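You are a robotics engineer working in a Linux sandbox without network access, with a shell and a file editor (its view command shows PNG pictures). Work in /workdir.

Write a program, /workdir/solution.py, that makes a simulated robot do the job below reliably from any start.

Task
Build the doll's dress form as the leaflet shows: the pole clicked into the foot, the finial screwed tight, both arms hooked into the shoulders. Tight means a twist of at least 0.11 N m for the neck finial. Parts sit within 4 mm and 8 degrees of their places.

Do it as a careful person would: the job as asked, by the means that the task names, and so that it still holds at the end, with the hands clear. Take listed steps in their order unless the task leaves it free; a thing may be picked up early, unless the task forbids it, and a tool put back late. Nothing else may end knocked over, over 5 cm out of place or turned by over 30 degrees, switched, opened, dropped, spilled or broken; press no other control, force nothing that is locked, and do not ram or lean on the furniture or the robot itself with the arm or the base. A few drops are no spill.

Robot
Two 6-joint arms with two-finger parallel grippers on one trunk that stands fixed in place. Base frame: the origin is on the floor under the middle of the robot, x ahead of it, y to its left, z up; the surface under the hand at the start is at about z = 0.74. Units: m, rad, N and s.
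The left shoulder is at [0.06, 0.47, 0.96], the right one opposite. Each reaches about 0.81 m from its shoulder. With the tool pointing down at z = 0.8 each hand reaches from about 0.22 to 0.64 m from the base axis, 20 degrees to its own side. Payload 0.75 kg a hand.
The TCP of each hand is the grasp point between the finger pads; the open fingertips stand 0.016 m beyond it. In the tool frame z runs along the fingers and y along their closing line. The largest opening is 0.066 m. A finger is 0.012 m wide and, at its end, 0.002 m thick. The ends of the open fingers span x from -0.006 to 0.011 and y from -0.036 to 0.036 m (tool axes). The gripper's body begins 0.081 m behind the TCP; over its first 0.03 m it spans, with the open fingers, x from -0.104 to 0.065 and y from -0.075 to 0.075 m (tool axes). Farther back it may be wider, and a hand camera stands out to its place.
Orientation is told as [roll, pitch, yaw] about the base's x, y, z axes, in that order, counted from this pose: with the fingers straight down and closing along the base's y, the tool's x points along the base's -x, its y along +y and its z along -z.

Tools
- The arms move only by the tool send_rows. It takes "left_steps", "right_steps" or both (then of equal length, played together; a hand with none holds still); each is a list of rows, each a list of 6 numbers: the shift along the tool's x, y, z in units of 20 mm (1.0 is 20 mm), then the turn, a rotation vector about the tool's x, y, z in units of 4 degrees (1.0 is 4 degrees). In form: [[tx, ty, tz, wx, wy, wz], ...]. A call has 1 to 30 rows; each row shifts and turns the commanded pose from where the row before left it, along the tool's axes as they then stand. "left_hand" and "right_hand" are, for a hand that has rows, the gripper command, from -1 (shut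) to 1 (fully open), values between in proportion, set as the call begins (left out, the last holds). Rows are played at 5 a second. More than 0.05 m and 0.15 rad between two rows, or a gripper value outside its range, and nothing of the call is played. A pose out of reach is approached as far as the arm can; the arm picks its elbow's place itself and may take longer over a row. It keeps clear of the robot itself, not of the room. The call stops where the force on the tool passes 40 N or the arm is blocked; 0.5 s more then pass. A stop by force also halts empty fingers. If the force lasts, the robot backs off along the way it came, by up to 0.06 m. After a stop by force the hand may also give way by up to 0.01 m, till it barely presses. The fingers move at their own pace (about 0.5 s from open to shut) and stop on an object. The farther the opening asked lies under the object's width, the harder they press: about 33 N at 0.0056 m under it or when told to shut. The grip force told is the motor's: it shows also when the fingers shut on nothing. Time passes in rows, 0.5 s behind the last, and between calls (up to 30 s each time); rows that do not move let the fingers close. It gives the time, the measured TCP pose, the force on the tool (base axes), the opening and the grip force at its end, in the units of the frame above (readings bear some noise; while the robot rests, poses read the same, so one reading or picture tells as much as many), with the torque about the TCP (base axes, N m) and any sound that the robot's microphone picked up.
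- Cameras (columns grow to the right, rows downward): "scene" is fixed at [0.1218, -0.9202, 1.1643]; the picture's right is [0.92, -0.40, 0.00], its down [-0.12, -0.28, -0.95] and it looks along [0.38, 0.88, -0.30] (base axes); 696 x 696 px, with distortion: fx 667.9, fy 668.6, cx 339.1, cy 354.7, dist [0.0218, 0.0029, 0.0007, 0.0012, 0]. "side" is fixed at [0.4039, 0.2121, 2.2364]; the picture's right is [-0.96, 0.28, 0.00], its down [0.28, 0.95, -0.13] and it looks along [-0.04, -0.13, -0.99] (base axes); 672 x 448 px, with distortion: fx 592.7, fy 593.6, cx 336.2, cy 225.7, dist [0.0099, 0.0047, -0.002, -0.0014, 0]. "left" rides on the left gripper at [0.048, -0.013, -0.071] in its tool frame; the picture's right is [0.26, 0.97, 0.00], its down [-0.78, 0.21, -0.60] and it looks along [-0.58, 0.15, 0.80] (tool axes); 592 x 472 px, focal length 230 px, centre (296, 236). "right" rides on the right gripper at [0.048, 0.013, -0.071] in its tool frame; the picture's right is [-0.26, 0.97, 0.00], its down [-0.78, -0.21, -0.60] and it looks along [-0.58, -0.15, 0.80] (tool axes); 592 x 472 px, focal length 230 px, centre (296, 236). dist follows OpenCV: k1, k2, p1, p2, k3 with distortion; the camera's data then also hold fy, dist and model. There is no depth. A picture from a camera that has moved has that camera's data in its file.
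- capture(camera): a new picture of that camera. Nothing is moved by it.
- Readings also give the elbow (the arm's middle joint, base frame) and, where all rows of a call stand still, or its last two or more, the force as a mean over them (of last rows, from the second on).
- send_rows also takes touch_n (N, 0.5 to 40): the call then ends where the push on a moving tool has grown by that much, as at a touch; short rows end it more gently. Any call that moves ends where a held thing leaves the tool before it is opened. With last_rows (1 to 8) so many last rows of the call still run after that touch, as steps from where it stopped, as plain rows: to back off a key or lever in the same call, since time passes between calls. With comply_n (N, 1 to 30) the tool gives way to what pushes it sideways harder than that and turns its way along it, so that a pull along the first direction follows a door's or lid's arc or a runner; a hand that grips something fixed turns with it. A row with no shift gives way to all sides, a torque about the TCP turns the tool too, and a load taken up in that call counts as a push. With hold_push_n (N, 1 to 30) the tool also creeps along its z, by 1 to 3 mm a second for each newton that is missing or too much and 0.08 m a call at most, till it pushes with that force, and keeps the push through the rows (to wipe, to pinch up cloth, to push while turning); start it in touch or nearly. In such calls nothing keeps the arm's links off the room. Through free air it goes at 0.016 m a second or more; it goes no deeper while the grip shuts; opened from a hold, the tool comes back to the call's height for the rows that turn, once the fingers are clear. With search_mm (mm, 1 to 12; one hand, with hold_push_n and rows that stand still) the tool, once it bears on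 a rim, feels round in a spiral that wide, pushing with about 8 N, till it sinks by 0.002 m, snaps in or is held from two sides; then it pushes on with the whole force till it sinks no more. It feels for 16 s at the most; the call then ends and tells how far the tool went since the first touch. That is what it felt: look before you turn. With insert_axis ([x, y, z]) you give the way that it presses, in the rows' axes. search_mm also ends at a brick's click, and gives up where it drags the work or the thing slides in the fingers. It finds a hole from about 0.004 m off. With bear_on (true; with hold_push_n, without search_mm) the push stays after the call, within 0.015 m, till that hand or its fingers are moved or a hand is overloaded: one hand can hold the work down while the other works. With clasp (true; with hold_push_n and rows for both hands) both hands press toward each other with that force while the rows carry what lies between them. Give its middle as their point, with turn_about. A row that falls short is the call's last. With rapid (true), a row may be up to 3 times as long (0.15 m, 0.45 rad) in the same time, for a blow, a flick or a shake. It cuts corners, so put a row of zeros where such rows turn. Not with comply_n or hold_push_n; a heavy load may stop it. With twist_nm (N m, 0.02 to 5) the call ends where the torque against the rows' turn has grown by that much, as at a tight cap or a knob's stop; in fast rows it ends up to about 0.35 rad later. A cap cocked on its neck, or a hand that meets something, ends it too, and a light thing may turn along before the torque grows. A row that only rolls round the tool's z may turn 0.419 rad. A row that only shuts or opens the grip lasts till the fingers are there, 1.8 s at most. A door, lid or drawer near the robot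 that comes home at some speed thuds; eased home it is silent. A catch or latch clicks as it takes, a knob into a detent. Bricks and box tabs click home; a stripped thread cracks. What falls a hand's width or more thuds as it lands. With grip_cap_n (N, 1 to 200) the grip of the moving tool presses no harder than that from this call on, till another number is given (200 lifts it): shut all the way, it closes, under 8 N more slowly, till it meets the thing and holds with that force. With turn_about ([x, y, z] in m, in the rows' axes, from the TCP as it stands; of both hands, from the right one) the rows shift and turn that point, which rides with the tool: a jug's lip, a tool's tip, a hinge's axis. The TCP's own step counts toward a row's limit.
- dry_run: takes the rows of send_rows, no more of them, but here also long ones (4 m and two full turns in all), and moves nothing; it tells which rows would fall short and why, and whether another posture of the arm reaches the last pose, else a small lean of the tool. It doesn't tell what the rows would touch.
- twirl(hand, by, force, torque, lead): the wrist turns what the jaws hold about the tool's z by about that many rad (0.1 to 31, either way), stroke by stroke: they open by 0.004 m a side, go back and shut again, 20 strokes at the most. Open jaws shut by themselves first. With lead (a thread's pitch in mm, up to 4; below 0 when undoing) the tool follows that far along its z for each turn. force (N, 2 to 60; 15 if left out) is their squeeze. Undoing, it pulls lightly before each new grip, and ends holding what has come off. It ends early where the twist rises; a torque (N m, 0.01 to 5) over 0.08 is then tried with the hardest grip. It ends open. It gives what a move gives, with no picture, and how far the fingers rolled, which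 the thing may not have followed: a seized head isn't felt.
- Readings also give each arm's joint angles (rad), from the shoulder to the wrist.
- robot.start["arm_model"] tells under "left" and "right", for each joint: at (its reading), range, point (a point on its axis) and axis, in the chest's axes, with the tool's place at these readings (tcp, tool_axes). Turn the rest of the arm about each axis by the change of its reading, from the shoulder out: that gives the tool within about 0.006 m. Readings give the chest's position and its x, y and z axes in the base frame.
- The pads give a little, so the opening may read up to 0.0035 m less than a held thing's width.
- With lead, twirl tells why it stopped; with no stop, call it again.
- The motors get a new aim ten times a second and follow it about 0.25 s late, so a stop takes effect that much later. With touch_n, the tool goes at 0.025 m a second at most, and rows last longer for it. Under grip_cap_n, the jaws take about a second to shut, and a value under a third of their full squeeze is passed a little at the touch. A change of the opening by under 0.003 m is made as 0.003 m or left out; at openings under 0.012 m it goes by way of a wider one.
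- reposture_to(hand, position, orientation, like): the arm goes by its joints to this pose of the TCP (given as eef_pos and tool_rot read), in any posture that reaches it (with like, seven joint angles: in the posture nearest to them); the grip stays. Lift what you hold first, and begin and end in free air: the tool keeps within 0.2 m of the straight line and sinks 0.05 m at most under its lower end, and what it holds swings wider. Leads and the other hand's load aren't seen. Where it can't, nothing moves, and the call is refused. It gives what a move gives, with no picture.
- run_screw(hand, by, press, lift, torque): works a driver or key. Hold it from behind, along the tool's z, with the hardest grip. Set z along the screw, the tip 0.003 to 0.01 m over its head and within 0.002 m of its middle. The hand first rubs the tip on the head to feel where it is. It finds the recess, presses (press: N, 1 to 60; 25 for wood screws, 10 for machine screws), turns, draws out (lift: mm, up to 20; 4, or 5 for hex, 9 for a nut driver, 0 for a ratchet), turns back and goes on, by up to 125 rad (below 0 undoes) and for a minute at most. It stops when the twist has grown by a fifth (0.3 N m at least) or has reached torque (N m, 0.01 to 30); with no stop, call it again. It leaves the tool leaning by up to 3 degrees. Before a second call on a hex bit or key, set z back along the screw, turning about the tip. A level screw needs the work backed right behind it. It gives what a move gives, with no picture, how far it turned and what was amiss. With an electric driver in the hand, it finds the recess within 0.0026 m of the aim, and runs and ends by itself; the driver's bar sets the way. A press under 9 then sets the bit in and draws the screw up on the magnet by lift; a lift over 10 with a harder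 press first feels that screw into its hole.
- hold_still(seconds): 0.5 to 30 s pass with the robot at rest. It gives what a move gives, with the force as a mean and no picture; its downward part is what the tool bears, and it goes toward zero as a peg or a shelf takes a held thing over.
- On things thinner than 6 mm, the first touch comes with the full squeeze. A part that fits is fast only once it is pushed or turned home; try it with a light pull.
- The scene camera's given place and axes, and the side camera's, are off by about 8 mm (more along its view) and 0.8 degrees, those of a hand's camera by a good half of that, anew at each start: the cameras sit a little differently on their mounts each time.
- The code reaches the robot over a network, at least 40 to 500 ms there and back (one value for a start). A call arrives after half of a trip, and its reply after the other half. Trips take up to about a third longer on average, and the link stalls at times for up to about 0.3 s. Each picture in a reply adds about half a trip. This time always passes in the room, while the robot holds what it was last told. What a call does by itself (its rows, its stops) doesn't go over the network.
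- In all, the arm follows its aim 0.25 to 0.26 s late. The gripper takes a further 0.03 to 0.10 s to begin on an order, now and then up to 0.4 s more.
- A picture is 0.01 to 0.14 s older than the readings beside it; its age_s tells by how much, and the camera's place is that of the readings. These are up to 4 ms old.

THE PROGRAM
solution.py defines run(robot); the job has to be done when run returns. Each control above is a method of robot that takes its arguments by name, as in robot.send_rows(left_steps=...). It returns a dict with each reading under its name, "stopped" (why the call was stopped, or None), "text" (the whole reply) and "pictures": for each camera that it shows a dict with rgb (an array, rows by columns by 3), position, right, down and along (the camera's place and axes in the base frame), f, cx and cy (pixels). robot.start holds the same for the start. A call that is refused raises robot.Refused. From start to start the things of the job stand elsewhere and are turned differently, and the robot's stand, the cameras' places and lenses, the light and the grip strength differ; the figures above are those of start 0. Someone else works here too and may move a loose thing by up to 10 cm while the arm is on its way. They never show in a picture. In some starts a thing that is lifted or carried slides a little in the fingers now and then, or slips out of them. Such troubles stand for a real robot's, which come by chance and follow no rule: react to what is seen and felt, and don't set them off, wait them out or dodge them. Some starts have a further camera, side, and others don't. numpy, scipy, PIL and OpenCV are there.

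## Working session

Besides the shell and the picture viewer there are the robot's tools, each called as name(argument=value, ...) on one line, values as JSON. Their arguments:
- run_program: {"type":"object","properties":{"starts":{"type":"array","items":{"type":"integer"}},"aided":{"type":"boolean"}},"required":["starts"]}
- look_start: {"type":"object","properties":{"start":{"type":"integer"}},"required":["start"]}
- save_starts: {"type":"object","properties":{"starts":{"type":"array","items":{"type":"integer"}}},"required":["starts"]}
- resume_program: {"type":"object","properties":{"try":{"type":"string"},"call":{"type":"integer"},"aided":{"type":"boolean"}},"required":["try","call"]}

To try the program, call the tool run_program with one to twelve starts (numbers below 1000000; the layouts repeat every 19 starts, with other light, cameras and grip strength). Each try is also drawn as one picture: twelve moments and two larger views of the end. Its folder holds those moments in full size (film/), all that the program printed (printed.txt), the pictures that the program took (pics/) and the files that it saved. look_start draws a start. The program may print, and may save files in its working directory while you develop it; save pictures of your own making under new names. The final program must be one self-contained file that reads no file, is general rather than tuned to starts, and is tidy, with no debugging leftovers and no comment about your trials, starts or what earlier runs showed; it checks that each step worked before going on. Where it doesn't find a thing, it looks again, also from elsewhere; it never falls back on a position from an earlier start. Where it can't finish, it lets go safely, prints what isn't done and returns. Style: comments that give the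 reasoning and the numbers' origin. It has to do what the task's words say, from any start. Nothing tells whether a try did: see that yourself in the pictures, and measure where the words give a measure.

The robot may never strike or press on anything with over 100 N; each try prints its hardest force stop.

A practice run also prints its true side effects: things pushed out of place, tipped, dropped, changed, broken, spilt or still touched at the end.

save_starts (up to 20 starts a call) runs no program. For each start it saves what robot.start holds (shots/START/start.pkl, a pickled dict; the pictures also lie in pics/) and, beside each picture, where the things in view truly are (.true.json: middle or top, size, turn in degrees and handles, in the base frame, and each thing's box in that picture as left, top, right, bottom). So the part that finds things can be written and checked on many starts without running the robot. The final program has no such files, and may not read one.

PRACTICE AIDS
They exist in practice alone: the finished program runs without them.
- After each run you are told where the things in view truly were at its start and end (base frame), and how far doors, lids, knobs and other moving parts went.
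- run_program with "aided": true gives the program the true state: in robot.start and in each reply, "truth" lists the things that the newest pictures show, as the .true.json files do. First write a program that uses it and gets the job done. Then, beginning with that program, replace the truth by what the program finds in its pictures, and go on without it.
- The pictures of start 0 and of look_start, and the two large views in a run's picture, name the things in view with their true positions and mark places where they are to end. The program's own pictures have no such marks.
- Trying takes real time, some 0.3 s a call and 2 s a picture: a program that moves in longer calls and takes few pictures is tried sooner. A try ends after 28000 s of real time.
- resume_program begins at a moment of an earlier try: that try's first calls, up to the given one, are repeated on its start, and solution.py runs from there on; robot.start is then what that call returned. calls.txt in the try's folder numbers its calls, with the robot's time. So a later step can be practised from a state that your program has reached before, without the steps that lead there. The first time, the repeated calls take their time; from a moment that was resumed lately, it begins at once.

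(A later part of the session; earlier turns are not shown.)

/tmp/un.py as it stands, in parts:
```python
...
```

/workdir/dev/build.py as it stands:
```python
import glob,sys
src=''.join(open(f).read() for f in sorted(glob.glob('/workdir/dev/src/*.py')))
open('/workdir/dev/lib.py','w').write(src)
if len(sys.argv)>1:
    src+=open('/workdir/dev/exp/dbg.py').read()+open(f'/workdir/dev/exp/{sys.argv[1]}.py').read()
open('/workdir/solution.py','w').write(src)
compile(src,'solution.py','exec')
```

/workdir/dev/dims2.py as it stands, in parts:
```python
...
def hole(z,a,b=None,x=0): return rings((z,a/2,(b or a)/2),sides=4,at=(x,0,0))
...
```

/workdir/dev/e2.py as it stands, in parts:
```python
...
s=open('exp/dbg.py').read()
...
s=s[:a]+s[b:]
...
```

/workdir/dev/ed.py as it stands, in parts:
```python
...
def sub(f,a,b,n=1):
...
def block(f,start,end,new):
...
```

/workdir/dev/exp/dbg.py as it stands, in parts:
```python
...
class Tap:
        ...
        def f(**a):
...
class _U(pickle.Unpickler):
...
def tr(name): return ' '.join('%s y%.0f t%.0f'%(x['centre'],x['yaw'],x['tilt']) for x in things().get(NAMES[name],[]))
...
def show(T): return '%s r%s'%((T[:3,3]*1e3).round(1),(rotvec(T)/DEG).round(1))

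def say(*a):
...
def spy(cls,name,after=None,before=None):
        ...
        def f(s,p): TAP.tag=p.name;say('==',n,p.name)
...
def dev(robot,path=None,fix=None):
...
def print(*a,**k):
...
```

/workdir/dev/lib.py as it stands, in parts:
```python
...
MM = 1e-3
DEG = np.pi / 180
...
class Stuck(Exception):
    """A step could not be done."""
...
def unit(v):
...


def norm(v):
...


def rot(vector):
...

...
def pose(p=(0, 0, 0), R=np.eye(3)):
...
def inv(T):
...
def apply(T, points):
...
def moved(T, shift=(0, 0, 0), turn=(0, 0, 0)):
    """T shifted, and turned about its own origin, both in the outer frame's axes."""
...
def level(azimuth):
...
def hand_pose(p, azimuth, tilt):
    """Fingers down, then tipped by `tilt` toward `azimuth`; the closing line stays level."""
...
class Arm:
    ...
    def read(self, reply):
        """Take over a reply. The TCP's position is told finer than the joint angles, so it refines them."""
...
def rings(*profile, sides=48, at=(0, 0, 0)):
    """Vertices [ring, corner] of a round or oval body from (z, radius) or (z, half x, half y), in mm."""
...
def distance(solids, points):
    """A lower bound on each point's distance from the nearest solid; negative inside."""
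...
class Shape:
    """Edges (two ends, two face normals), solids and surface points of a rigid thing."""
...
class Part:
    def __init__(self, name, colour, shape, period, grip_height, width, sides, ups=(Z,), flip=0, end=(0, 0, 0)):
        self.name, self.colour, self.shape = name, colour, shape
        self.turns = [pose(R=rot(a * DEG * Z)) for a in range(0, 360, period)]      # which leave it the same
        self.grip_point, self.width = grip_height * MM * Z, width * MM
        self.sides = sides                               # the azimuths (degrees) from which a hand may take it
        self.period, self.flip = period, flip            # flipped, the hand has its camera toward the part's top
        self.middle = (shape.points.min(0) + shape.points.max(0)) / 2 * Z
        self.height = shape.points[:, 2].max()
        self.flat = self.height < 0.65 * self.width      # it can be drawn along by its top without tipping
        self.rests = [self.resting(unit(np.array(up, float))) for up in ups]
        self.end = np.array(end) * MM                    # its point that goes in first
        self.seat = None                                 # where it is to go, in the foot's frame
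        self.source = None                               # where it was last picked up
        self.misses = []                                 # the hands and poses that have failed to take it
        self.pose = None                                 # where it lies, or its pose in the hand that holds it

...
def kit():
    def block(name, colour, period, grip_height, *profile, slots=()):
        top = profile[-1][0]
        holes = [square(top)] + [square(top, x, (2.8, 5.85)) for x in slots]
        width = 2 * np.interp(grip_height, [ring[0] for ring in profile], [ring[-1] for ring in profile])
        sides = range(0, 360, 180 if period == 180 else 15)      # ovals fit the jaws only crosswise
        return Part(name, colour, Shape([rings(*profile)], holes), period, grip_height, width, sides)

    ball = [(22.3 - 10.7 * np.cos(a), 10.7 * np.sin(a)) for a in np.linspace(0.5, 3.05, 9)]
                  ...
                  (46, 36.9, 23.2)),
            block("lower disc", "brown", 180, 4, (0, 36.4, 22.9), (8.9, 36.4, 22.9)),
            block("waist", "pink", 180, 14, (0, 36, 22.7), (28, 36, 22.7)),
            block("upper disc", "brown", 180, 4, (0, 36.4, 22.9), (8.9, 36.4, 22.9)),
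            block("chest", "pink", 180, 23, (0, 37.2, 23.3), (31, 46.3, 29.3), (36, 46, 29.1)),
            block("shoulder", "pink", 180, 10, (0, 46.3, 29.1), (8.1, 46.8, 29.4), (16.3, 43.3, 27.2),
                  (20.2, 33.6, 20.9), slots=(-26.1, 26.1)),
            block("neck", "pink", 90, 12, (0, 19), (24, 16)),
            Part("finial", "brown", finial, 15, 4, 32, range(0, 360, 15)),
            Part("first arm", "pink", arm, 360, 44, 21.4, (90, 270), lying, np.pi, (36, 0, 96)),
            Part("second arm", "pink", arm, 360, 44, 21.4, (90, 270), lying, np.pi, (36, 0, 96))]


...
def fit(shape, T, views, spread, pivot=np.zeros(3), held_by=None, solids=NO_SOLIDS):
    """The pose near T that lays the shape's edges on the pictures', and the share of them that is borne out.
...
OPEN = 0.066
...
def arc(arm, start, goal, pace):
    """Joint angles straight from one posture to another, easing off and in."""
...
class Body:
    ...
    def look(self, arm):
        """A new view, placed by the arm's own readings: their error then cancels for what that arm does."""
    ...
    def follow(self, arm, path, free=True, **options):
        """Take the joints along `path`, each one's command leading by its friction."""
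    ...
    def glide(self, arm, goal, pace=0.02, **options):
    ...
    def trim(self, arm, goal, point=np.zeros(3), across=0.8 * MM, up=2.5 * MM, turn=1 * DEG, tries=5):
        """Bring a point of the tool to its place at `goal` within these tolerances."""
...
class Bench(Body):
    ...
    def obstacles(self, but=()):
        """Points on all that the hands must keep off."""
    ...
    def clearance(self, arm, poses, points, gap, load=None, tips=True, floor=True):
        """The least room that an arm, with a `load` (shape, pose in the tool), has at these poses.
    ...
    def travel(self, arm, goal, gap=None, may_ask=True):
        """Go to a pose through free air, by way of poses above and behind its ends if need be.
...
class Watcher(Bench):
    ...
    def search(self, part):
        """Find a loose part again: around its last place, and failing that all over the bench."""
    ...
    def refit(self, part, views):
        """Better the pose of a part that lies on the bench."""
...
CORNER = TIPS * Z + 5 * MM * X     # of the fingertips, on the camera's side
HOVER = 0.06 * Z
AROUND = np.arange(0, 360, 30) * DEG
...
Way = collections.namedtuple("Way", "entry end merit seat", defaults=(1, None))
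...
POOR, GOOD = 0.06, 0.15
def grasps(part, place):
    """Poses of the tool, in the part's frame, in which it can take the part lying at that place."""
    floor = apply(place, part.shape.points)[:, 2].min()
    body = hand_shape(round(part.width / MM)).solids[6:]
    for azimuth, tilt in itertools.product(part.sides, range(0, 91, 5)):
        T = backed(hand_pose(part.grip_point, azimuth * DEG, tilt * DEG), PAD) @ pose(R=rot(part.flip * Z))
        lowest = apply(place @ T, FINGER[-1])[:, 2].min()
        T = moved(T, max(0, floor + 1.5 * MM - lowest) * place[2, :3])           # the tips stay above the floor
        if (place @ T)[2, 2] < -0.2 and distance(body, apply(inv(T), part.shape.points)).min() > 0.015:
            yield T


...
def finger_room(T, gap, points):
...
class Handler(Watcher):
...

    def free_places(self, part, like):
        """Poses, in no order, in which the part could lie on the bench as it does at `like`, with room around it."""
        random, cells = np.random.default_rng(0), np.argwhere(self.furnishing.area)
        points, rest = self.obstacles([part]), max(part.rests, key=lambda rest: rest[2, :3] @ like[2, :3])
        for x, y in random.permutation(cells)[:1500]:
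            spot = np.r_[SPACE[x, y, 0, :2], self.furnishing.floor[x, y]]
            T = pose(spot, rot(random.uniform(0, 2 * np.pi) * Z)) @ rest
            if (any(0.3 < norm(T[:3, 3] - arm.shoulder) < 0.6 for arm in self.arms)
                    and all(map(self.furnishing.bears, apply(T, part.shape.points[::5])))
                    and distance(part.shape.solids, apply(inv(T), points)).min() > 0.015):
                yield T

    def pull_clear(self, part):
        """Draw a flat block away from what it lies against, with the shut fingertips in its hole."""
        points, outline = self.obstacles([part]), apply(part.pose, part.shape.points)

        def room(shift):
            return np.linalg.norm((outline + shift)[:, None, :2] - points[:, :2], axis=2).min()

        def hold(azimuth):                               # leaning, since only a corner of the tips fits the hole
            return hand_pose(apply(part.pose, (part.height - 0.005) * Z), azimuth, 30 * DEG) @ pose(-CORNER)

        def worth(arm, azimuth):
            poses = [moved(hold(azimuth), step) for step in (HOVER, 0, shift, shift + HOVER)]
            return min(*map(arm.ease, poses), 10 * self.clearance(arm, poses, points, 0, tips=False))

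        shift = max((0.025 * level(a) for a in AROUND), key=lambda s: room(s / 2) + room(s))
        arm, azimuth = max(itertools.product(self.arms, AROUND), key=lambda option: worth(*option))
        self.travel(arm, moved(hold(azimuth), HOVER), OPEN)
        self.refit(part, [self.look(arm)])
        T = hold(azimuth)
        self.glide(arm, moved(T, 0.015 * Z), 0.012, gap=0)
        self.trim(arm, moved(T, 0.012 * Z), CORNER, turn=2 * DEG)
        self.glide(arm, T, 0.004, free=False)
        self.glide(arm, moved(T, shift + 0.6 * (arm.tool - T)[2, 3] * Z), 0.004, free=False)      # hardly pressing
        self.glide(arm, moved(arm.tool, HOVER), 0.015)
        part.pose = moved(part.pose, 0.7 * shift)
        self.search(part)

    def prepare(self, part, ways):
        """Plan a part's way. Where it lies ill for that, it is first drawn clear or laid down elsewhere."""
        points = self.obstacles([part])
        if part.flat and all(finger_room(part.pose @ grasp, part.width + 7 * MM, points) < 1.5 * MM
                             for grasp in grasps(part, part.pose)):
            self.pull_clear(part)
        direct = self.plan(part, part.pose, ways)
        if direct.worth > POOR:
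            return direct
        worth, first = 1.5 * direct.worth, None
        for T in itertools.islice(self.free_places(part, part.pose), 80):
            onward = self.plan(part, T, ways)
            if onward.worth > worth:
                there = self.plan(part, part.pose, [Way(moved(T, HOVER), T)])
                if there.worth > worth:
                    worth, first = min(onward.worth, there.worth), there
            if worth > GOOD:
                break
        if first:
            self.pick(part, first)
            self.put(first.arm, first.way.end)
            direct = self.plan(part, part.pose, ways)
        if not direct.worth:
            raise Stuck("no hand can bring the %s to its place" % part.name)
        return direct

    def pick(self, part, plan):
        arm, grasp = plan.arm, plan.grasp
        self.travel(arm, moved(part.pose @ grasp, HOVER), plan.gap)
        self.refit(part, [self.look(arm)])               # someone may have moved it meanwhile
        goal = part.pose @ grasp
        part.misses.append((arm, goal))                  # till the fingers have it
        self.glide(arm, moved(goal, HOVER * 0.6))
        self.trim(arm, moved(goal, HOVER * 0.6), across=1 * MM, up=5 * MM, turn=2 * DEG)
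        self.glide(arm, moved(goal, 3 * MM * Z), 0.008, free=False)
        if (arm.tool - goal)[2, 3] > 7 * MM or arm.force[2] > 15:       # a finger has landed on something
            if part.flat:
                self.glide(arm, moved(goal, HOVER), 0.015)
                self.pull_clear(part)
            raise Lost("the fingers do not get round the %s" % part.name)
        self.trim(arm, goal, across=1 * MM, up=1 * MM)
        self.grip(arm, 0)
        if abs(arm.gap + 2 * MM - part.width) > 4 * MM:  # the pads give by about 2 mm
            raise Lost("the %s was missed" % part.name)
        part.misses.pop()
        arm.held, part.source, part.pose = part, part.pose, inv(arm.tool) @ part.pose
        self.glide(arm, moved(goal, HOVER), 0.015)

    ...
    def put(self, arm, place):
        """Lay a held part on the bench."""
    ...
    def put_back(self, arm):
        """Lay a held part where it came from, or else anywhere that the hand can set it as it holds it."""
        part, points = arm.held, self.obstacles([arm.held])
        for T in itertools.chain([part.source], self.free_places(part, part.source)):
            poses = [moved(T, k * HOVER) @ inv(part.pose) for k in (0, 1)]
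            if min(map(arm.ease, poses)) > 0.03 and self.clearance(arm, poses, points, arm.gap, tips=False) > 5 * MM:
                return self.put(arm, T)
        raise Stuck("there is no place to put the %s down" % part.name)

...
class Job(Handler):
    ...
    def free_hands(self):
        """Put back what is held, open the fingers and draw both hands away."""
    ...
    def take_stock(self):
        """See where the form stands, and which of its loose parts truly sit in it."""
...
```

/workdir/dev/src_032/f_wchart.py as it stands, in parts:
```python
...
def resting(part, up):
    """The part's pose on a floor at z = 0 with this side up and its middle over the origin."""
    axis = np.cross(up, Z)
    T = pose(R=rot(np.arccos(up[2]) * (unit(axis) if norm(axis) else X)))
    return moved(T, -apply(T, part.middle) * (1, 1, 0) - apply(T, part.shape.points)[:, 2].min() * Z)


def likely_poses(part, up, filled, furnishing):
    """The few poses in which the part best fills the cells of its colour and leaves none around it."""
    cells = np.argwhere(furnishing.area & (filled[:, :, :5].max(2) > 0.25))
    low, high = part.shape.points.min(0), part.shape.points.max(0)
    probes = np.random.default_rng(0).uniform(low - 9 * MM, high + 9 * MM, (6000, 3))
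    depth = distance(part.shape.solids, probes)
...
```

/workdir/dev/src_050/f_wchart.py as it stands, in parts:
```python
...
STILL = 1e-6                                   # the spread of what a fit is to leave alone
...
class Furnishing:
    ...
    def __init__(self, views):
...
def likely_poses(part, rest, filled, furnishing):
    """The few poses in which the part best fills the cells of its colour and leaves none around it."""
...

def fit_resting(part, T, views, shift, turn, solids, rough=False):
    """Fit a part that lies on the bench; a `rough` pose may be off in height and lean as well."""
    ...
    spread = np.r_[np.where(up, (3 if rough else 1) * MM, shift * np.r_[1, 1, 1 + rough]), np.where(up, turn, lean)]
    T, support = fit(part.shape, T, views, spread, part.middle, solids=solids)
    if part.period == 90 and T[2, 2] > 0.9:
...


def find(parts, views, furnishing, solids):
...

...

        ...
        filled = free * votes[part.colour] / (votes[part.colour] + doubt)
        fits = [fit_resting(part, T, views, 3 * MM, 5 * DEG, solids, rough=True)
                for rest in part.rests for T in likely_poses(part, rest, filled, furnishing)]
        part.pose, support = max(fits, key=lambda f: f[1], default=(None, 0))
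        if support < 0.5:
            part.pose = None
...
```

View /workdir/pics/v.png

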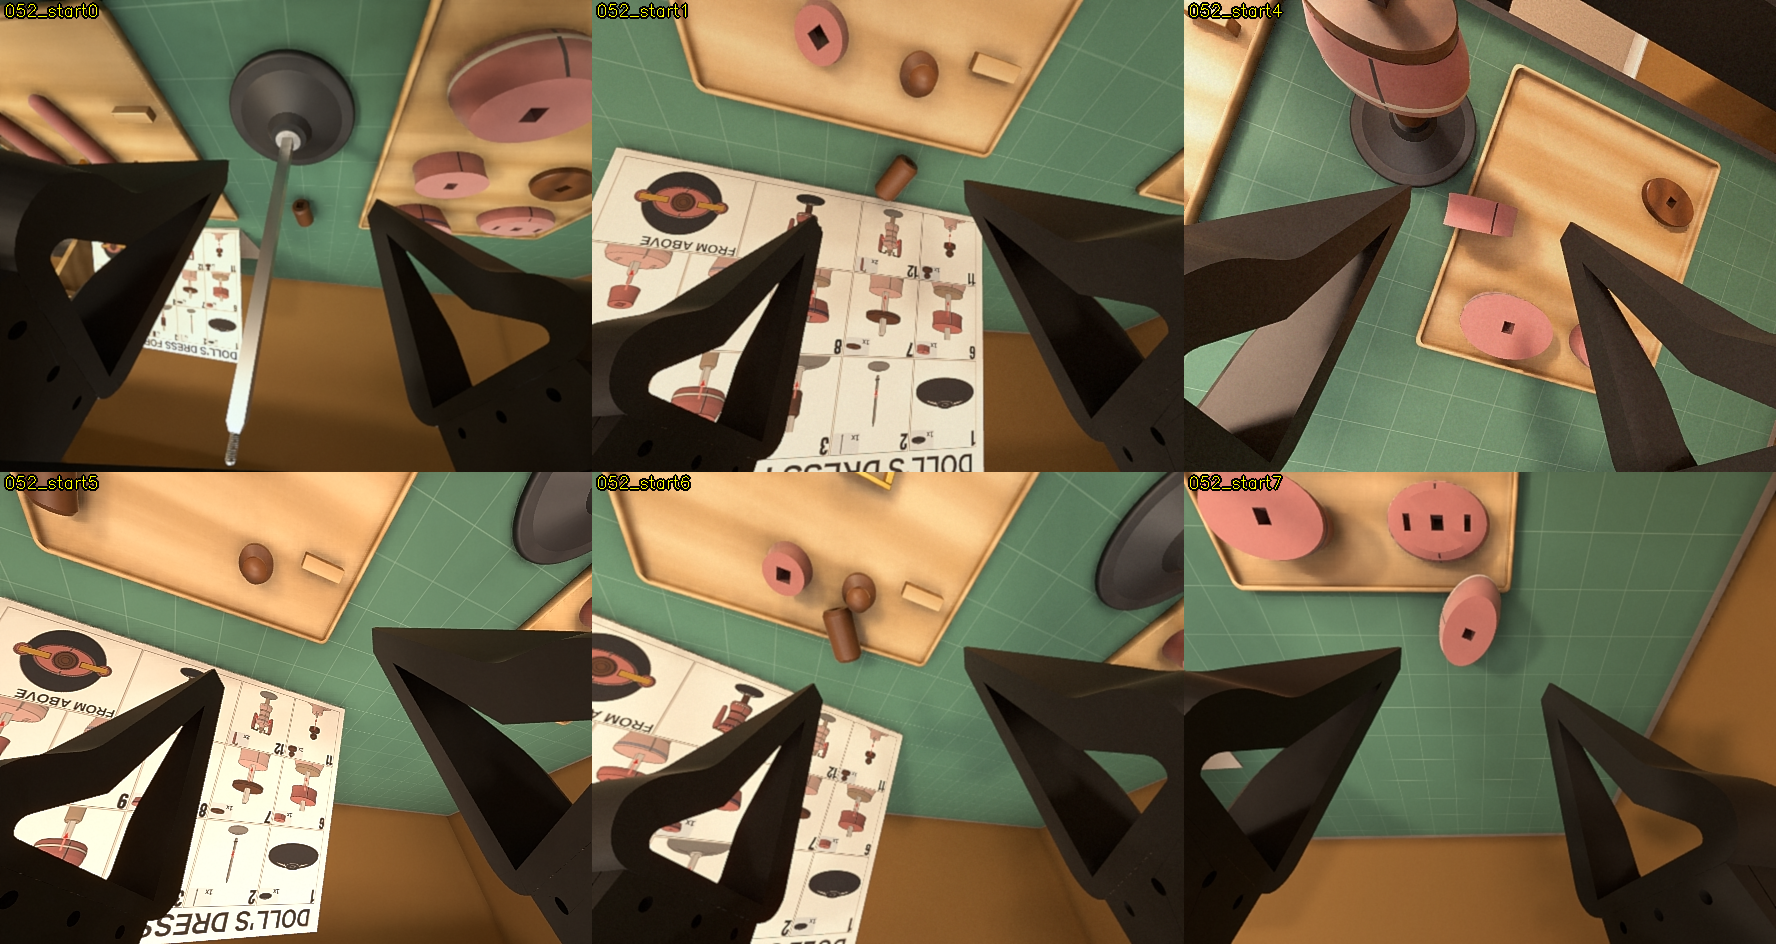

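```bash
cd /workdir/dev; cat ed.py; cat > x1.py <<'E'
from ed import *
sub('e_parts','''    def __init__(self, name, colour, shape, period, grip_height, width, sides, ups=(Z,), flip=0, end=(0, 0, 0)):
''','''    def __init__(self, name, colour, shape, period, grip_height, width, sides, ups=(Z,), flip=0, end=(0, 0, 0),
                 falls=()):
''')
sub('e_parts','''        self.rests = [self.resting(unit(np.array(up, float))) for up in ups]
''','''        self.rests = [self.resting(up) for up in ups]
        self.falls = [self.resting(up) for up in falls]  # how else it may lie after a fall
''')
sub('e_parts','''        axis = np.cross(up, Z)
        T = pose(R=rot(np.arccos(up[2]) * (unit(axis) if norm(axis) else X)))
        return moved(T, -apply(T, self.middle) * (1, 1, 0) - apply(T, self.shape.points)[:, 2].min() * Z)
''','''        axis = np.cross(up, Z)
        T = pose(R=rot(np.arctan2(norm(axis), up[2]) * (unit(axis) if norm(axis) else X)))
        return moved(T, -apply(T, self.middle) * (1, 1, 0) - apply(T, self.shape.points)[:, 2].min() * Z)

    def rest_like(self, T):
        return max(self.rests + self.falls, key=lambda rest: rest[2, :3] @ T[2, :3])

    def fallen(self, T):
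        return bool(self.falls) and T[2, 2] < 0.8
''')
sub('e_parts','''        return Part(name, colour, Shape([rings(*profile)], holes), period, grip_height, width, sides)
''','''        falls = [Y] if profile[0][1:] == profile[-1][1:] else [Y, -Z]      # some are the same upside down
        return Part(name, colour, Shape([rings(*profile)], holes), period, grip_height, width, sides, falls=falls)
''')
sub('e_parts','''15, 4, 32, range(0, 360, 15)),''','''15, 4, 32, range(0, 360, 15), falls=[Y - Z / 3]),''')

block('f_wchart','def fit_resting(','    T, support = fit(part.shape, T, views, spread','''def fit_resting(part, T, views, shift, turn, solids, rough=0):
    """Fit a part that lies on the bench. With `rough` 1 the pose is a first guess; with 2 it may lean on something."""
    up, upright = np.abs(T[2, :3]) > 0.7, abs(T[2, 2]) > np.cos(1 * DEG)
    lean = STILL if upright and rough < 2 else np.array([1, 1, 2]) * (1, 2.5, 7)[rough] * DEG
    spread = np.r_[np.where(up, (1 + 2 * rough) * MM, shift * np.r_[1, 1, 1 + rough]), np.where(up, turn, lean)]
''')
sub('f_wchart','''        fits = [fit_resting(part, T, views, 3 * MM, 5 * DEG, solids, rough=True)
                for rest in part.rests for T in likely_poses(part, rest, filled, furnishing)]
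        part.pose, support = max(fits, key=lambda f: f[1], default=(None, 0))
''','''
        def best(rests, rough):
            return max((fit_resting(part, T, views, 3 * MM, 5 * DEG, solids, rough) for rest in rests
                        for T in likely_poses(part, rest, filled, furnishing)), key=lambda f: f[1], default=(None, 0))

        part.pose, support = best(part.rests, 1)
        if support < 0.75 and part.source is not None:   # it has been carried, so it may have fallen
            T, better = best(part.rests + part.falls, 2)
            if better > support + 0.1:                   # a freer fit always does a little better
                part.pose, support = T, better
''')

sub('j_hand','''    for azimuth, tilt in itertools.product(part.sides, range(0, 91, 5)):
''','''    for azimuth, tilt in itertools.product(part.sides, range(0, 181 if part.fallen(place) else 91, 5)):
''')
sub('j_hand','''        if (place @ T)[2, 2] < -0.2 and distance(body, apply(inv(T), part.shape.points)).min() > 0.015:
''','''        _, closing, along = (place @ T)[2, :3]           # how steeply these axes of the tool rise
        if along < -0.2 and abs(closing) < 0.4 and distance(body, apply(inv(T), part.shape.points)).min() > 0.015:
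''')
block('j_hand','    def free_places(','        for x, y in random.perm','''    def free_places(self, part, rest):
        """Poses, in no order, in which the part could lie on the bench like this, with room around it."""
        random, cells, points = np.random.default_rng(0), np.argwhere(self.furnishing.area), self.obstacles([part])
''')
block('j_hand','    def pull_clear(','        direct = self.plan(part, part.pose, ways)\n        if direct.worth > POOR','''    def set_tips(self, part, track, tilt):
        """Set a corner of the shut fingertips on the first point of a track that is given in a part's frame.

        Gives the hand, and its poses along the track.
        """
        points = self.obstacles([part])

        def holds(azimuth):
            return [hand_pose(point, azimuth, tilt) @ pose(-CORNER) for point in apply(part.pose, track)]

        def worth(arm, azimuth):
            poses = [moved(T, k * HOVER) for T in holds(azimuth) for k in (0, 1)]
            return min(*map(arm.ease, poses), 10 * self.clearance(arm, poses, points, 0, tips=False))

        arm, azimuth = max(itertools.product(self.arms, AROUND), key=lambda option: worth(*option))
        self.travel(arm, moved(holds(azimuth)[0], HOVER), OPEN)
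        self.refit(part, [self.look(arm)])
        poses = holds(azimuth)
        self.glide(arm, moved(poses[0], 0.015 * Z), 0.012, gap=0)
        self.trim(arm, moved(poses[0], 0.012 * Z), CORNER, turn=2 * DEG)
        self.glide(arm, poses[0], 0.004, free=False)
        return arm, poses

    def pull_clear(self, part):
        """Draw a flat block away from what it lies against, with the fingertips in its hole."""
        points, outline = self.obstacles([part]), apply(part.pose, part.shape.points)

        def room(shift):
            return np.linalg.norm((outline + shift)[:, None, :2] - points[:, :2], axis=2).min()

        shift = max((0.025 * level(a) for a in AROUND), key=lambda s: room(s / 2) + room(s))
        track = (part.height - 0.005) * Z + np.outer((0, 1), shift @ part.pose[:3, :3])
        arm, (start, end) = self.set_tips(part, track, 30 * DEG)      # leaning, since only a corner fits the hole
        self.glide(arm, moved(end, 0.6 * (arm.tool - start)[2, 3] * Z), 0.004, free=False)      # hardly pressing
        self.glide(arm, moved(arm.tool, HOVER), 0.015)
        part.pose = moved(part.pose, 0.7 * shift)
        self.search(part)

    def stand_up(self, part):
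        """Set a block or the finial that has fallen over on its underside again."""
        on_side = part.pose[2, 2] > -0.8
        if on_side and part.period == 180:
            # Lying so, an oval is too wide for the jaws. It is tipped about its underside's edge, from behind its top.
            edge = -part.width / 2 * Y
            touch = (part.height + 0.008) * Z + 0.3 * part.width * Y
            arm, poses = self.set_tips(part, [edge + rot(-a * DEG * X) @ (touch - edge) for a in (0, 25, 50, 75)], 0)
            self.follow(arm, [q for leg in zip(poses, poses[1:]) for q in arc(arm, *leg, 0.005)], free=False)
            self.glide(arm, moved(arm.tool, HOVER), 0.015)
        else:
            # So near the bench a hand turns by some 110 degrees at most, so what lies on its head needs two goes.
            ups = (Z, Z + 0.3 * Y) if on_side else (0.3 * Z + X, 0.3 * Z - X)
            places = [T for up in ups for T in itertools.islice(self.free_places(part, part.resting(up)), 12)]
            plan = self.route(part, [Way(moved(T, HOVER), T) for T in places])
            self.pick(part, plan)
            self.put(plan.arm, plan.way.end)
        self.search(part)
        if part.fallen(part.pose):
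            raise Stuck("the %s does not stand yet" % part.name)

    def prepare(self, part, ways):
        """Plan a part's way, once it stands and the fingers have room round it."""
        if part.fallen(part.pose):
            self.stand_up(part)
        points = self.obstacles([part])
        if part.flat and all(finger_room(part.pose @ grasp, part.width + 7 * MM, points) < 1.5 * MM
                             for grasp in grasps(part, part.pose)):
            self.pull_clear(part)
        return self.route(part, ways)

    def route(self, part, ways):
        """Plan a part's way. Where it lies ill for that, it is first laid down elsewhere."""
''')
sub('j_hand','self.free_places(part, part.pose), 80)','self.free_places(part, part.rest_like(part.pose)), 80)')
sub('j_hand','self.free_places(part, part.source))','self.free_places(part, part.rest_like(part.source)))')
sub('j_hand','''            if part.flat:
''','''            if part.flat and not part.fallen(part.pose):
''')
E
PYTHONPATH=. python3 x1.py; python3 build.py; awk 'length>120' src/*.py; python3 /tmp/un.py; sed -n '/def fit_resting/,$p' src/f_wchart.py | head -16
```

```text
import sys
def sub(f,a,b,n=1):
    p='/workdir/dev/src/'+f+'.py';s=open(p).read()
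    assert s.count(a)==n,(f,s.count(a),a[:80]);open(p,'w').write(s.replace(a,b))
def block(f,start,end,new):
    "replace from the text `start` up to (not including) the text `end`"
    p='/workdir/dev/src/'+f+'.py';s=open(p).read()
    assert s.count(start)==1,(f,s.count(start),start);i=s.index(start);j=s.index(end,i+1) if end else len(s)
    open(p,'w').write(s[:i]+new+s[j:])
['run', '_']
def fit_resting(part, T, views, shift, turn, solids, rough=0):
    """Fit a part that lies on the bench. With `rough` 1 the pose is a first guess; with 2 it may lean on something."""
    up, upright = np.abs(T[2, :3]) > 0.7, abs(T[2, 2]) > np.cos(1 * DEG)
    lean = STILL if upright and rough < 2 else np.array([1, 1, 2]) * (1, 2.5, 7)[rough] * DEG
    spread = np.r_[np.where(up, (1 + 2 * rough) * MM, shift * np.r_[1, 1, 1 + rough]), np.where(up, turn, lean)]
    T, support = fit(part.shape, T, views, spread, part.middle, solids=solids)
    if part.period == 90 and T[2, 2] > 0.9:
        T, support = fit(part.shape, squared(part, T, views), views, spread / 3, part.middle, solids=solids)
    return T, support


def find(parts, views, furnishing, solids):
    """Give each part the pose that the views bear out best, or None. `solids` are the things known already."""
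    votes = tally(views, SPACE)
    # A cell is empty if a view sees mat or tray through it, and else of the colour that the views see there.
    doubt = 3 * (votes["mat"] + votes["tray"]) + 0.5
```

```bash
cd /workdir/dev; cat > x2.py <<'E'
from ed import *
block('j_hand','            edge = -part.width / 2 * Y','            self.follow(arm, [q for leg','''            edge, touch = -part.width / 2 * Y, part.height * Z + part.width / 4 * Y
            track = [touch + 0.016 * Z] + [edge + rot(-a * DEG * X) @ (touch - edge) for a in (0, 20, 40, 60)]
            arm, poses = self.set_tips(part, track, 0)
''')
E
PYTHONPATH=. python3 x2.py
cat > exp/r2.py <<'E'
# resume from the drop that is nearest in time, and stop once that part is built
import glob,re
def run(robot):
    t=robot.start['time_s'];q=np.array(robot.start['left_eef_pos']+robot.start['right_eef_pos']);C=[]
    for d in glob.glob('/workdir/runs/05[2-9]*/dbg.txt')+glob.glob('/workdir/runs/0[6-9]*/dbg.txt'):
        for m in re.finditer(r'\[(\d+) (\d+)\] CK (drop_\w+)',open(d).read()): C.append((abs(int(m[2])-t),d.split('/')[-2],m[3]))
    _,r,ck=min(C);builtins.print(r,ck)
    def fix(b):
        p=b.doubted;n=b.steps_left
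        def left():
            if p in b.built: raise KeyError('built')
            return n()
        b.free_hands();b.take_stock()
        Job.steps_left0=Job.steps_left
        def left(s):
            if p in s.built and sys._getframe(1).f_code.co_name=='build': raise KeyError('built')
            return Job.steps_left0(s)
        Job.steps_left=left
    spy(Job,'stand_up',None,lambda s,p:say('stand_up',p.name,show(p.pose),tr(p.name)))
    spy(Job,'route',lambda s,r,p,w:say('route',r.arm.name,'w %.2f'%r.worth,'tilts %.0f %.0f'%(np.arccos(-(p.pose@r.grasp)[2,2])/DEG,np.arccos(-(r.way.end@r.grasp)[2,2])/DEG),show(r.way.end)))
    dev(robot,(r,ck),fix)
E
python3 build.py r2; grep -H "CK drop" /workdir/runs/052_start[014567]/dbg.txt
```

```text
/workdir/runs/052_start0/dbg.txt:[80 177] CK drop_sleeve
/workdir/runs/052_start1/dbg.txt:[79 154] CK drop_sleeve
/workdir/runs/052_start4/dbg.txt:[141 275] CK drop_lower
/workdir/runs/052_start4/dbg.txt:[257 556] CK drop_waist
/workdir/runs/052_start5/dbg.txt:[76 150] CK drop_sleeve
/workdir/runs/052_start6/dbg.txt:[80 158] CK drop_sleeve
/workdir/runs/052_start7/dbg.txt:[114 228] CK drop_hip
```

resume_program(try="052_start0", call=80, aided=true)

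```text
start 0: the program ran to its end; ended at 351 s after 73 calls; force stops 0; side effects: none; picture: runs/053_start0/film.png
truly, at the start (base frame, m): dress form foot middle [0.43, 0.06, 0.754], turned -90.0 degrees; pole sleeve middle [0.524, -0.291, 0.77], turned 80.0 degrees; hip block middle [0.3, 0.245, 0.768], turned -90.0 degrees; waist disc middle [0.3, 0.38, 0.749], turned -90.0 degrees; waist block middle [0.4, 0.245, 0.759], turned -90.0 degrees; waist disc middle [0.421, 0.375, 0.749], turned -115.0 degrees; chest block middle [0.5, 0.245, 0.763], turned -90.0 degrees; shoulder block middle [0.5, 0.38, 0.755], turned -90.0 degrees; neck block middle [0.5, -0.21, 0.757], turned -90.0 degrees; padded arm middle [0.365, -0.173, 0.753], turned -90.0 degrees; padded arm middle [0.365, -0.258, 0.753], turned -90.0 degrees; square pole middle [0.402, -0.09, 0.762], turned -90.0 degrees; neck finial middle [0.5, -0.15, 0.761], turned -90.0 degrees; form block tray middle [0.4, 0.31, 0.746], turned -90.0 degrees; form fittings tray middle [0.4, -0.19, 0.748], turned -90.0 degrees
truly, at the end (base frame, m): dress form foot middle [0.343, 0.074, 0.754], turned -87.0 degrees; pole sleeve middle [0.343, 0.073, 0.797], turned 89.0 degrees; hip block middle [0.3, 0.245, 0.768], turned -90.0 degrees; waist disc middle [0.3, 0.38, 0.749], turned -90.0 degrees; waist block middle [0.4, 0.245, 0.759], turned -90.0 degrees; waist disc middle [0.421, 0.375, 0.749], turned -115.0 degrees; chest block middle [0.5, 0.245, 0.763], turned -90.0 degrees; shoulder block middle [0.5, 0.38, 0.755], turned -90.0 degrees; neck block middle [0.5, -0.21, 0.757], turned -90.0 degrees; padded arm middle [0.365, -0.173, 0.753], turned -90.0 degrees; padded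 arm middle [0.365, -0.258, 0.753], turned -90.0 degrees; square pole middle [0.343, 0.074, 0.878], turned 2.0 degrees; neck finial middle [0.5, -0.15, 0.761], turned -90.0 degrees; form fittings tray middle [0.4, -0.19, 0.748], turned -90.0 degrees; form block tray middle [0.4, 0.31, 0.746], turned -90.0 degrees
052_start0 drop_sleeve
KeyError('built')
left: 11 ['hip']
```

resume_program(try="052_start1", call=79, aided=true)

```text
start 1: the program ran to its end; ended at 342 s after 74 calls; force stops 0; side effects: none; picture: runs/054_start1/film.png
truly, at the start (base frame, m): dress form foot middle [0.43, 0.01, 0.754], turned -90.0 degrees; pole sleeve middle [0.582, -0.277, 0.765], turned -15.0 degrees; hip block middle [0.3, 0.195, 0.768], turned -90.0 degrees; waist disc middle [0.341, 0.337, 0.749], turned 38.0 degrees; waist block middle [0.4, 0.195, 0.759], turned -90.0 degrees; waist disc middle [0.404, 0.433, 0.744], turned -176.0 degrees; chest block middle [0.5, 0.195, 0.763], turned -90.0 degrees; shoulder block middle [0.498, 0.309, 0.755], turned 28.0 degrees; neck block middle [0.493, -0.279, 0.757], turned 42.0 degrees; padded arm middle [0.365, -0.223, 0.753], turned -90.0 degrees; padded arm middle [0.365, -0.308, 0.753], turned -90.0 degrees; square pole middle [0.402, -0.14, 0.762], turned -90.0 degrees; neck finial middle [0.5, -0.2, 0.761], turned -90.0 degrees; form block tray middle [0.4, 0.26, 0.746], turned -90.0 degrees; form fittings tray middle [0.4, -0.24, 0.748], turned -90.0 degrees
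truly, at the end (base frame, m): dress form foot middle [0.344, 0.049, 0.754], turned -88.0 degrees; pole sleeve middle [0.343, 0.049, 0.797], turned 95.0 degrees; hip block middle [0.3, 0.195, 0.768], turned -90.0 degrees; waist disc middle [0.341, 0.337, 0.749], turned 38.0 degrees; waist block middle [0.4, 0.195, 0.759], turned -90.0 degrees; waist disc middle [0.404, 0.433, 0.744], turned -176.0 degrees; chest block middle [0.5, 0.195, 0.763], turned -90.0 degrees; shoulder block middle [0.498, 0.309, 0.755], turned 28.0 degrees; neck block middle [0.493, -0.279, 0.757], turned 42.0 degrees; padded arm middle [0.365, -0.223, 0.753], turned -90.0 degrees; padded arm middle [0.365, -0.308, 0.753], turned -90.0 degrees; square pole middle [0.344, 0.049, 0.878], turned -89.0 degrees; neck finial middle [0.5, -0.2, 0.761], turned -90.0 degrees; form block tray middle [0.4, 0.26, 0.746], turned -90.0 degrees; form fittings tray middle [0.4, -0.24, 0.748], turned -90.0 degrees
052_start1 drop_sleeve
KeyError('built')
left: 11 ['hip']
```

resume_program(try="052_start5", call=76, aided=true)

```text
start 5: the program ran to its end; ended at 274 s after 59 calls; force stops 0; side effects: none; picture: runs/055_start5/film.png
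truly, at the start (base frame, m): dress form foot middle [0.43, 0.01, 0.754], turned -90.0 degrees; pole sleeve middle [0.583, -0.356, 0.765], turned -13.0 degrees; hip block middle [0.3, 0.195, 0.768], turned -90.0 degrees; waist disc middle [0.335, 0.425, 0.744], turned -166.0 degrees; waist block middle [0.4, 0.195, 0.759], turned -90.0 degrees; waist disc middle [0.326, 0.327, 0.749], turned -145.0 degrees; chest block middle [0.5, 0.195, 0.763], turned -90.0 degrees; shoulder block middle [0.5, 0.33, 0.755], turned -90.0 degrees; neck block middle [0.519, -0.464, 0.752], turned 46.0 degrees; padded arm middle [0.365, -0.223, 0.753], turned -90.0 degrees; padded arm middle [0.365, -0.308, 0.753], turned -90.0 degrees; square pole middle [0.402, -0.14, 0.762], turned -90.0 degrees; neck finial middle [0.5, -0.2, 0.761], turned -90.0 degrees; form block tray middle [0.4, 0.26, 0.746], turned -90.0 degrees; form fittings tray middle [0.4, -0.24, 0.748], turned -90.0 degrees
truly, at the end (base frame, m): dress form foot middle [0.341, 0.049, 0.754], turned -89.0 degrees; pole sleeve middle [0.341, 0.049, 0.797], turned -176.0 degrees; hip block middle [0.299, 0.197, 0.768], turned -90.0 degrees; waist disc middle [0.335, 0.425, 0.744], turned -166.0 degrees; waist block middle [0.4, 0.195, 0.759], turned -90.0 degrees; waist disc middle [0.326, 0.327, 0.749], turned -145.0 degrees; chest block middle [0.5, 0.195, 0.763], turned -90.0 degrees; shoulder block middle [0.5, 0.33, 0.755], turned -90.0 degrees; neck block middle [0.519, -0.464, 0.752], turned 46.0 degrees; padded arm middle [0.365, -0.223, 0.753], turned -90.0 degrees; padded arm middle [0.365, -0.308, 0.753], turned -90.0 degrees; square pole middle [0.341, 0.049, 0.878], turned -88.0 degrees; neck finial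 middle [0.499, -0.2, 0.761], turned -91.0 degrees; form block tray middle [0.4, 0.26, 0.746], turned -90.0 degrees; form fittings tray middle [0.4, -0.24, 0.748], turned -90.0 degrees
052_start5 drop_sleeve
KeyError('built')
left: 11 ['hip']
```

resume_program(try="052_start6", call=80, aided=true)

```text
start 6: the program ran to its end; ended at 315 s after 77 calls; force stops 0; side effects: none; picture: runs/056_start6/film.png
truly, at the start (base frame, m): dress form foot middle [0.43, 0.01, 0.754], turned -90.0 degrees; pole sleeve middle [0.492, -0.362, 0.77], turned 101.0 degrees; hip block middle [0.3, 0.195, 0.768], turned -90.0 degrees; waist disc middle [0.282, 0.312, 0.749], turned -81.0 degrees; waist block middle [0.4, 0.195, 0.759], turned -90.0 degrees; waist disc middle [0.375, 0.362, 0.749], turned -170.0 degrees; chest block middle [0.5, 0.195, 0.763], turned -90.0 degrees; shoulder block middle [0.5, 0.33, 0.755], turned -90.0 degrees; neck block middle [0.485, -0.262, 0.757], turned -90.0 degrees; padded arm middle [0.35, -0.225, 0.753], turned -90.0 degrees; padded arm middle [0.35, -0.31, 0.753], turned -90.0 degrees; square pole middle [0.386, -0.142, 0.762], turned -90.0 degrees; neck finial middle [0.484, -0.202, 0.761], turned -90.0 degrees; form block tray middle [0.4, 0.26, 0.746], turned -90.0 degrees; form fittings tray middle [0.384, -0.242, 0.748], turned -90.0 degrees
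truly, at the end (base frame, m): dress form foot middle [0.343, 0.051, 0.754], turned -88.0 degrees; pole sleeve middle [0.343, 0.051, 0.797], turned -90.0 degrees; hip block middle [0.3, 0.195, 0.768], turned -90.0 degrees; waist disc middle [0.282, 0.312, 0.749], turned -81.0 degrees; waist block middle [0.4, 0.195, 0.759], turned -90.0 degrees; waist disc middle [0.375, 0.362, 0.749], turned -170.0 degrees; chest block middle [0.5, 0.195, 0.763], turned -90.0 degrees; shoulder block middle [0.5, 0.33, 0.755], turned -90.0 degrees; neck block middle [0.485, -0.262, 0.757], turned -90.0 degrees; padded arm middle [0.35, -0.225, 0.753], turned -90.0 degrees; padded arm middle [0.35, -0.31, 0.753], turned -90.0 degrees; square pole middle [0.343, 0.051, 0.878], turned -88.0 degrees; neck finial middle [0.481, -0.199, 0.761], turned -86.0 degrees; form block tray middle [0.4, 0.26, 0.746], turned -90.0 degrees; form fittings tray middle [0.384, -0.242, 0.748], turned -90.0 degrees
052_start6 drop_sleeve
KeyError('built')
left: 11 ['hip']
```

resume_program(try="052_start7", call=114, aided=true)

```text
start 7: the program ran to its end; ended at 306 s after 37 calls; force stops 0; side effects: none; picture: runs/057_start7/film.png
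truly, at the start (base frame, m): dress form foot middle [0.38, 0.01, 0.754], turned -90.0 degrees; pole sleeve middle [0.494, -0.438, 0.765], turned -107.0 degrees; hip block middle [0.25, 0.195, 0.768], turned -90.0 degrees; waist disc middle [0.268, 0.369, 0.749], turned 3.0 degrees; waist block middle [0.35, 0.195, 0.759], turned -90.0 degrees; waist disc middle [0.324, 0.293, 0.749], turned -4.0 degrees; chest block middle [0.45, 0.195, 0.763], turned -90.0 degrees; shoulder block middle [0.45, 0.33, 0.755], turned -90.0 degrees; neck block middle [0.526, -0.328, 0.752], turned -140.0 degrees; padded arm middle [0.315, -0.222, 0.753], turned -90.0 degrees; padded arm middle [0.315, -0.307, 0.753], turned -90.0 degrees; square pole middle [0.352, -0.14, 0.762], turned -90.0 degrees; neck finial middle [0.45, -0.2, 0.761], turned -90.0 degrees; form block tray middle [0.35, 0.26, 0.746], turned -90.0 degrees; form fittings tray middle [0.35, -0.24, 0.748], turned -90.0 degrees; leaflet middle [0.68, -0.23, 0.873], turned -86.0 degrees
truly, at the end (base frame, m): dress form foot middle [0.344, 0.047, 0.754], turned -90.0 degrees; pole sleeve middle [0.345, 0.048, 0.797], turned -90.0 degrees; hip block middle [0.344, 0.047, 0.845], turned -88.0 degrees; waist disc middle [0.268, 0.369, 0.749], turned 3.0 degrees; waist block middle [0.35, 0.195, 0.759], turned -90.0 degrees; waist disc middle [0.324, 0.293, 0.749], turned -4.0 degrees; chest block middle [0.45, 0.195, 0.763], turned -90.0 degrees; shoulder block middle [0.45, 0.33, 0.755], turned -90.0 degrees; neck block middle [0.526, -0.328, 0.752], turned -140.0 degrees; padded arm middle [0.315, -0.222, 0.753], turned -90.0 degrees; padded arm middle [0.315, -0.307, 0.753], turned -90.0 degrees; square pole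 middle [0.344, 0.047, 0.878], turned -90.0 degrees; neck finial middle [0.45, -0.2, 0.761], turned -90.0 degrees; form block tray middle [0.35, 0.26, 0.746], turned -90.0 degrees; form fittings tray middle [0.35, -0.24, 0.748], turned -90.0 degrees
052_start7 drop_hip
KeyError('built')
left: 10 ['lower disc']
```

resume_program(try="052_start4", call=257, aided=true)

```text
start 4: the program ran to its end; ended at 680 s after 58 calls; force stops 0; side effects: none; picture: runs/058_start4/film.png
truly, at the start (base frame, m): dress form foot middle [0.43, 0.01, 0.754], turned -90.0 degrees; pole sleeve middle [0.599, -0.242, 0.765], turned -10.0 degrees; hip block middle [0.3, 0.195, 0.768], turned -90.0 degrees; waist disc middle [0.316, 0.346, 0.749], turned 73.0 degrees; waist block middle [0.4, 0.195, 0.759], turned -90.0 degrees; waist disc middle [0.428, 0.346, 0.749], turned 100.0 degrees; chest block middle [0.5, 0.195, 0.763], turned -90.0 degrees; shoulder block middle [0.5, 0.33, 0.755], turned -90.0 degrees; neck block middle [0.5, -0.26, 0.757], turned -90.0 degrees; padded arm middle [0.365, -0.223, 0.753], turned -90.0 degrees; padded arm middle [0.365, -0.308, 0.753], turned -90.0 degrees; square pole middle [0.402, -0.14, 0.762], turned -90.0 degrees; neck finial middle [0.5, -0.2, 0.761], turned -90.0 degrees; form block tray middle [0.4, 0.26, 0.746], turned -90.0 degrees; form fittings tray middle [0.4, -0.24, 0.748], turned -90.0 degrees
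truly, at the end (base frame, m): dress form foot middle [0.346, 0.048, 0.754], turned -88.0 degrees; pole sleeve middle [0.346, 0.048, 0.797], turned 2.0 degrees; hip block middle [0.346, 0.048, 0.845], turned -87.0 degrees; waist disc middle [0.316, 0.346, 0.749], turned 73.0 degrees; waist block middle [0.346, 0.048, 0.891], turned -88.0 degrees; waist disc middle [0.346, 0.048, 0.872], turned -89.0 degrees; chest block middle [0.501, 0.196, 0.763], turned -88.0 degrees; shoulder block middle [0.5, 0.33, 0.755], turned -90.0 degrees; neck block middle [0.5, -0.26, 0.757], turned -90.0 degrees; padded arm middle [0.365, -0.223, 0.753], turned -90.0 degrees; padded arm middle [0.365, -0.308, 0.753], turned -90.0 degrees; square pole middle [0.346, 0.048, 0.878], turned -88.0 degrees; neck finial middle [0.5, -0.2, 0.761], turned -90.0 degrees; form block tray middle [0.4, 0.26, 0.746], turned -90.0 degrees; form fittings tray middle [0.4, -0.24, 0.748], turned -90.0 degrees
052_start4 drop_waist
KeyError('built')
left: 8 ['upper disc']
```

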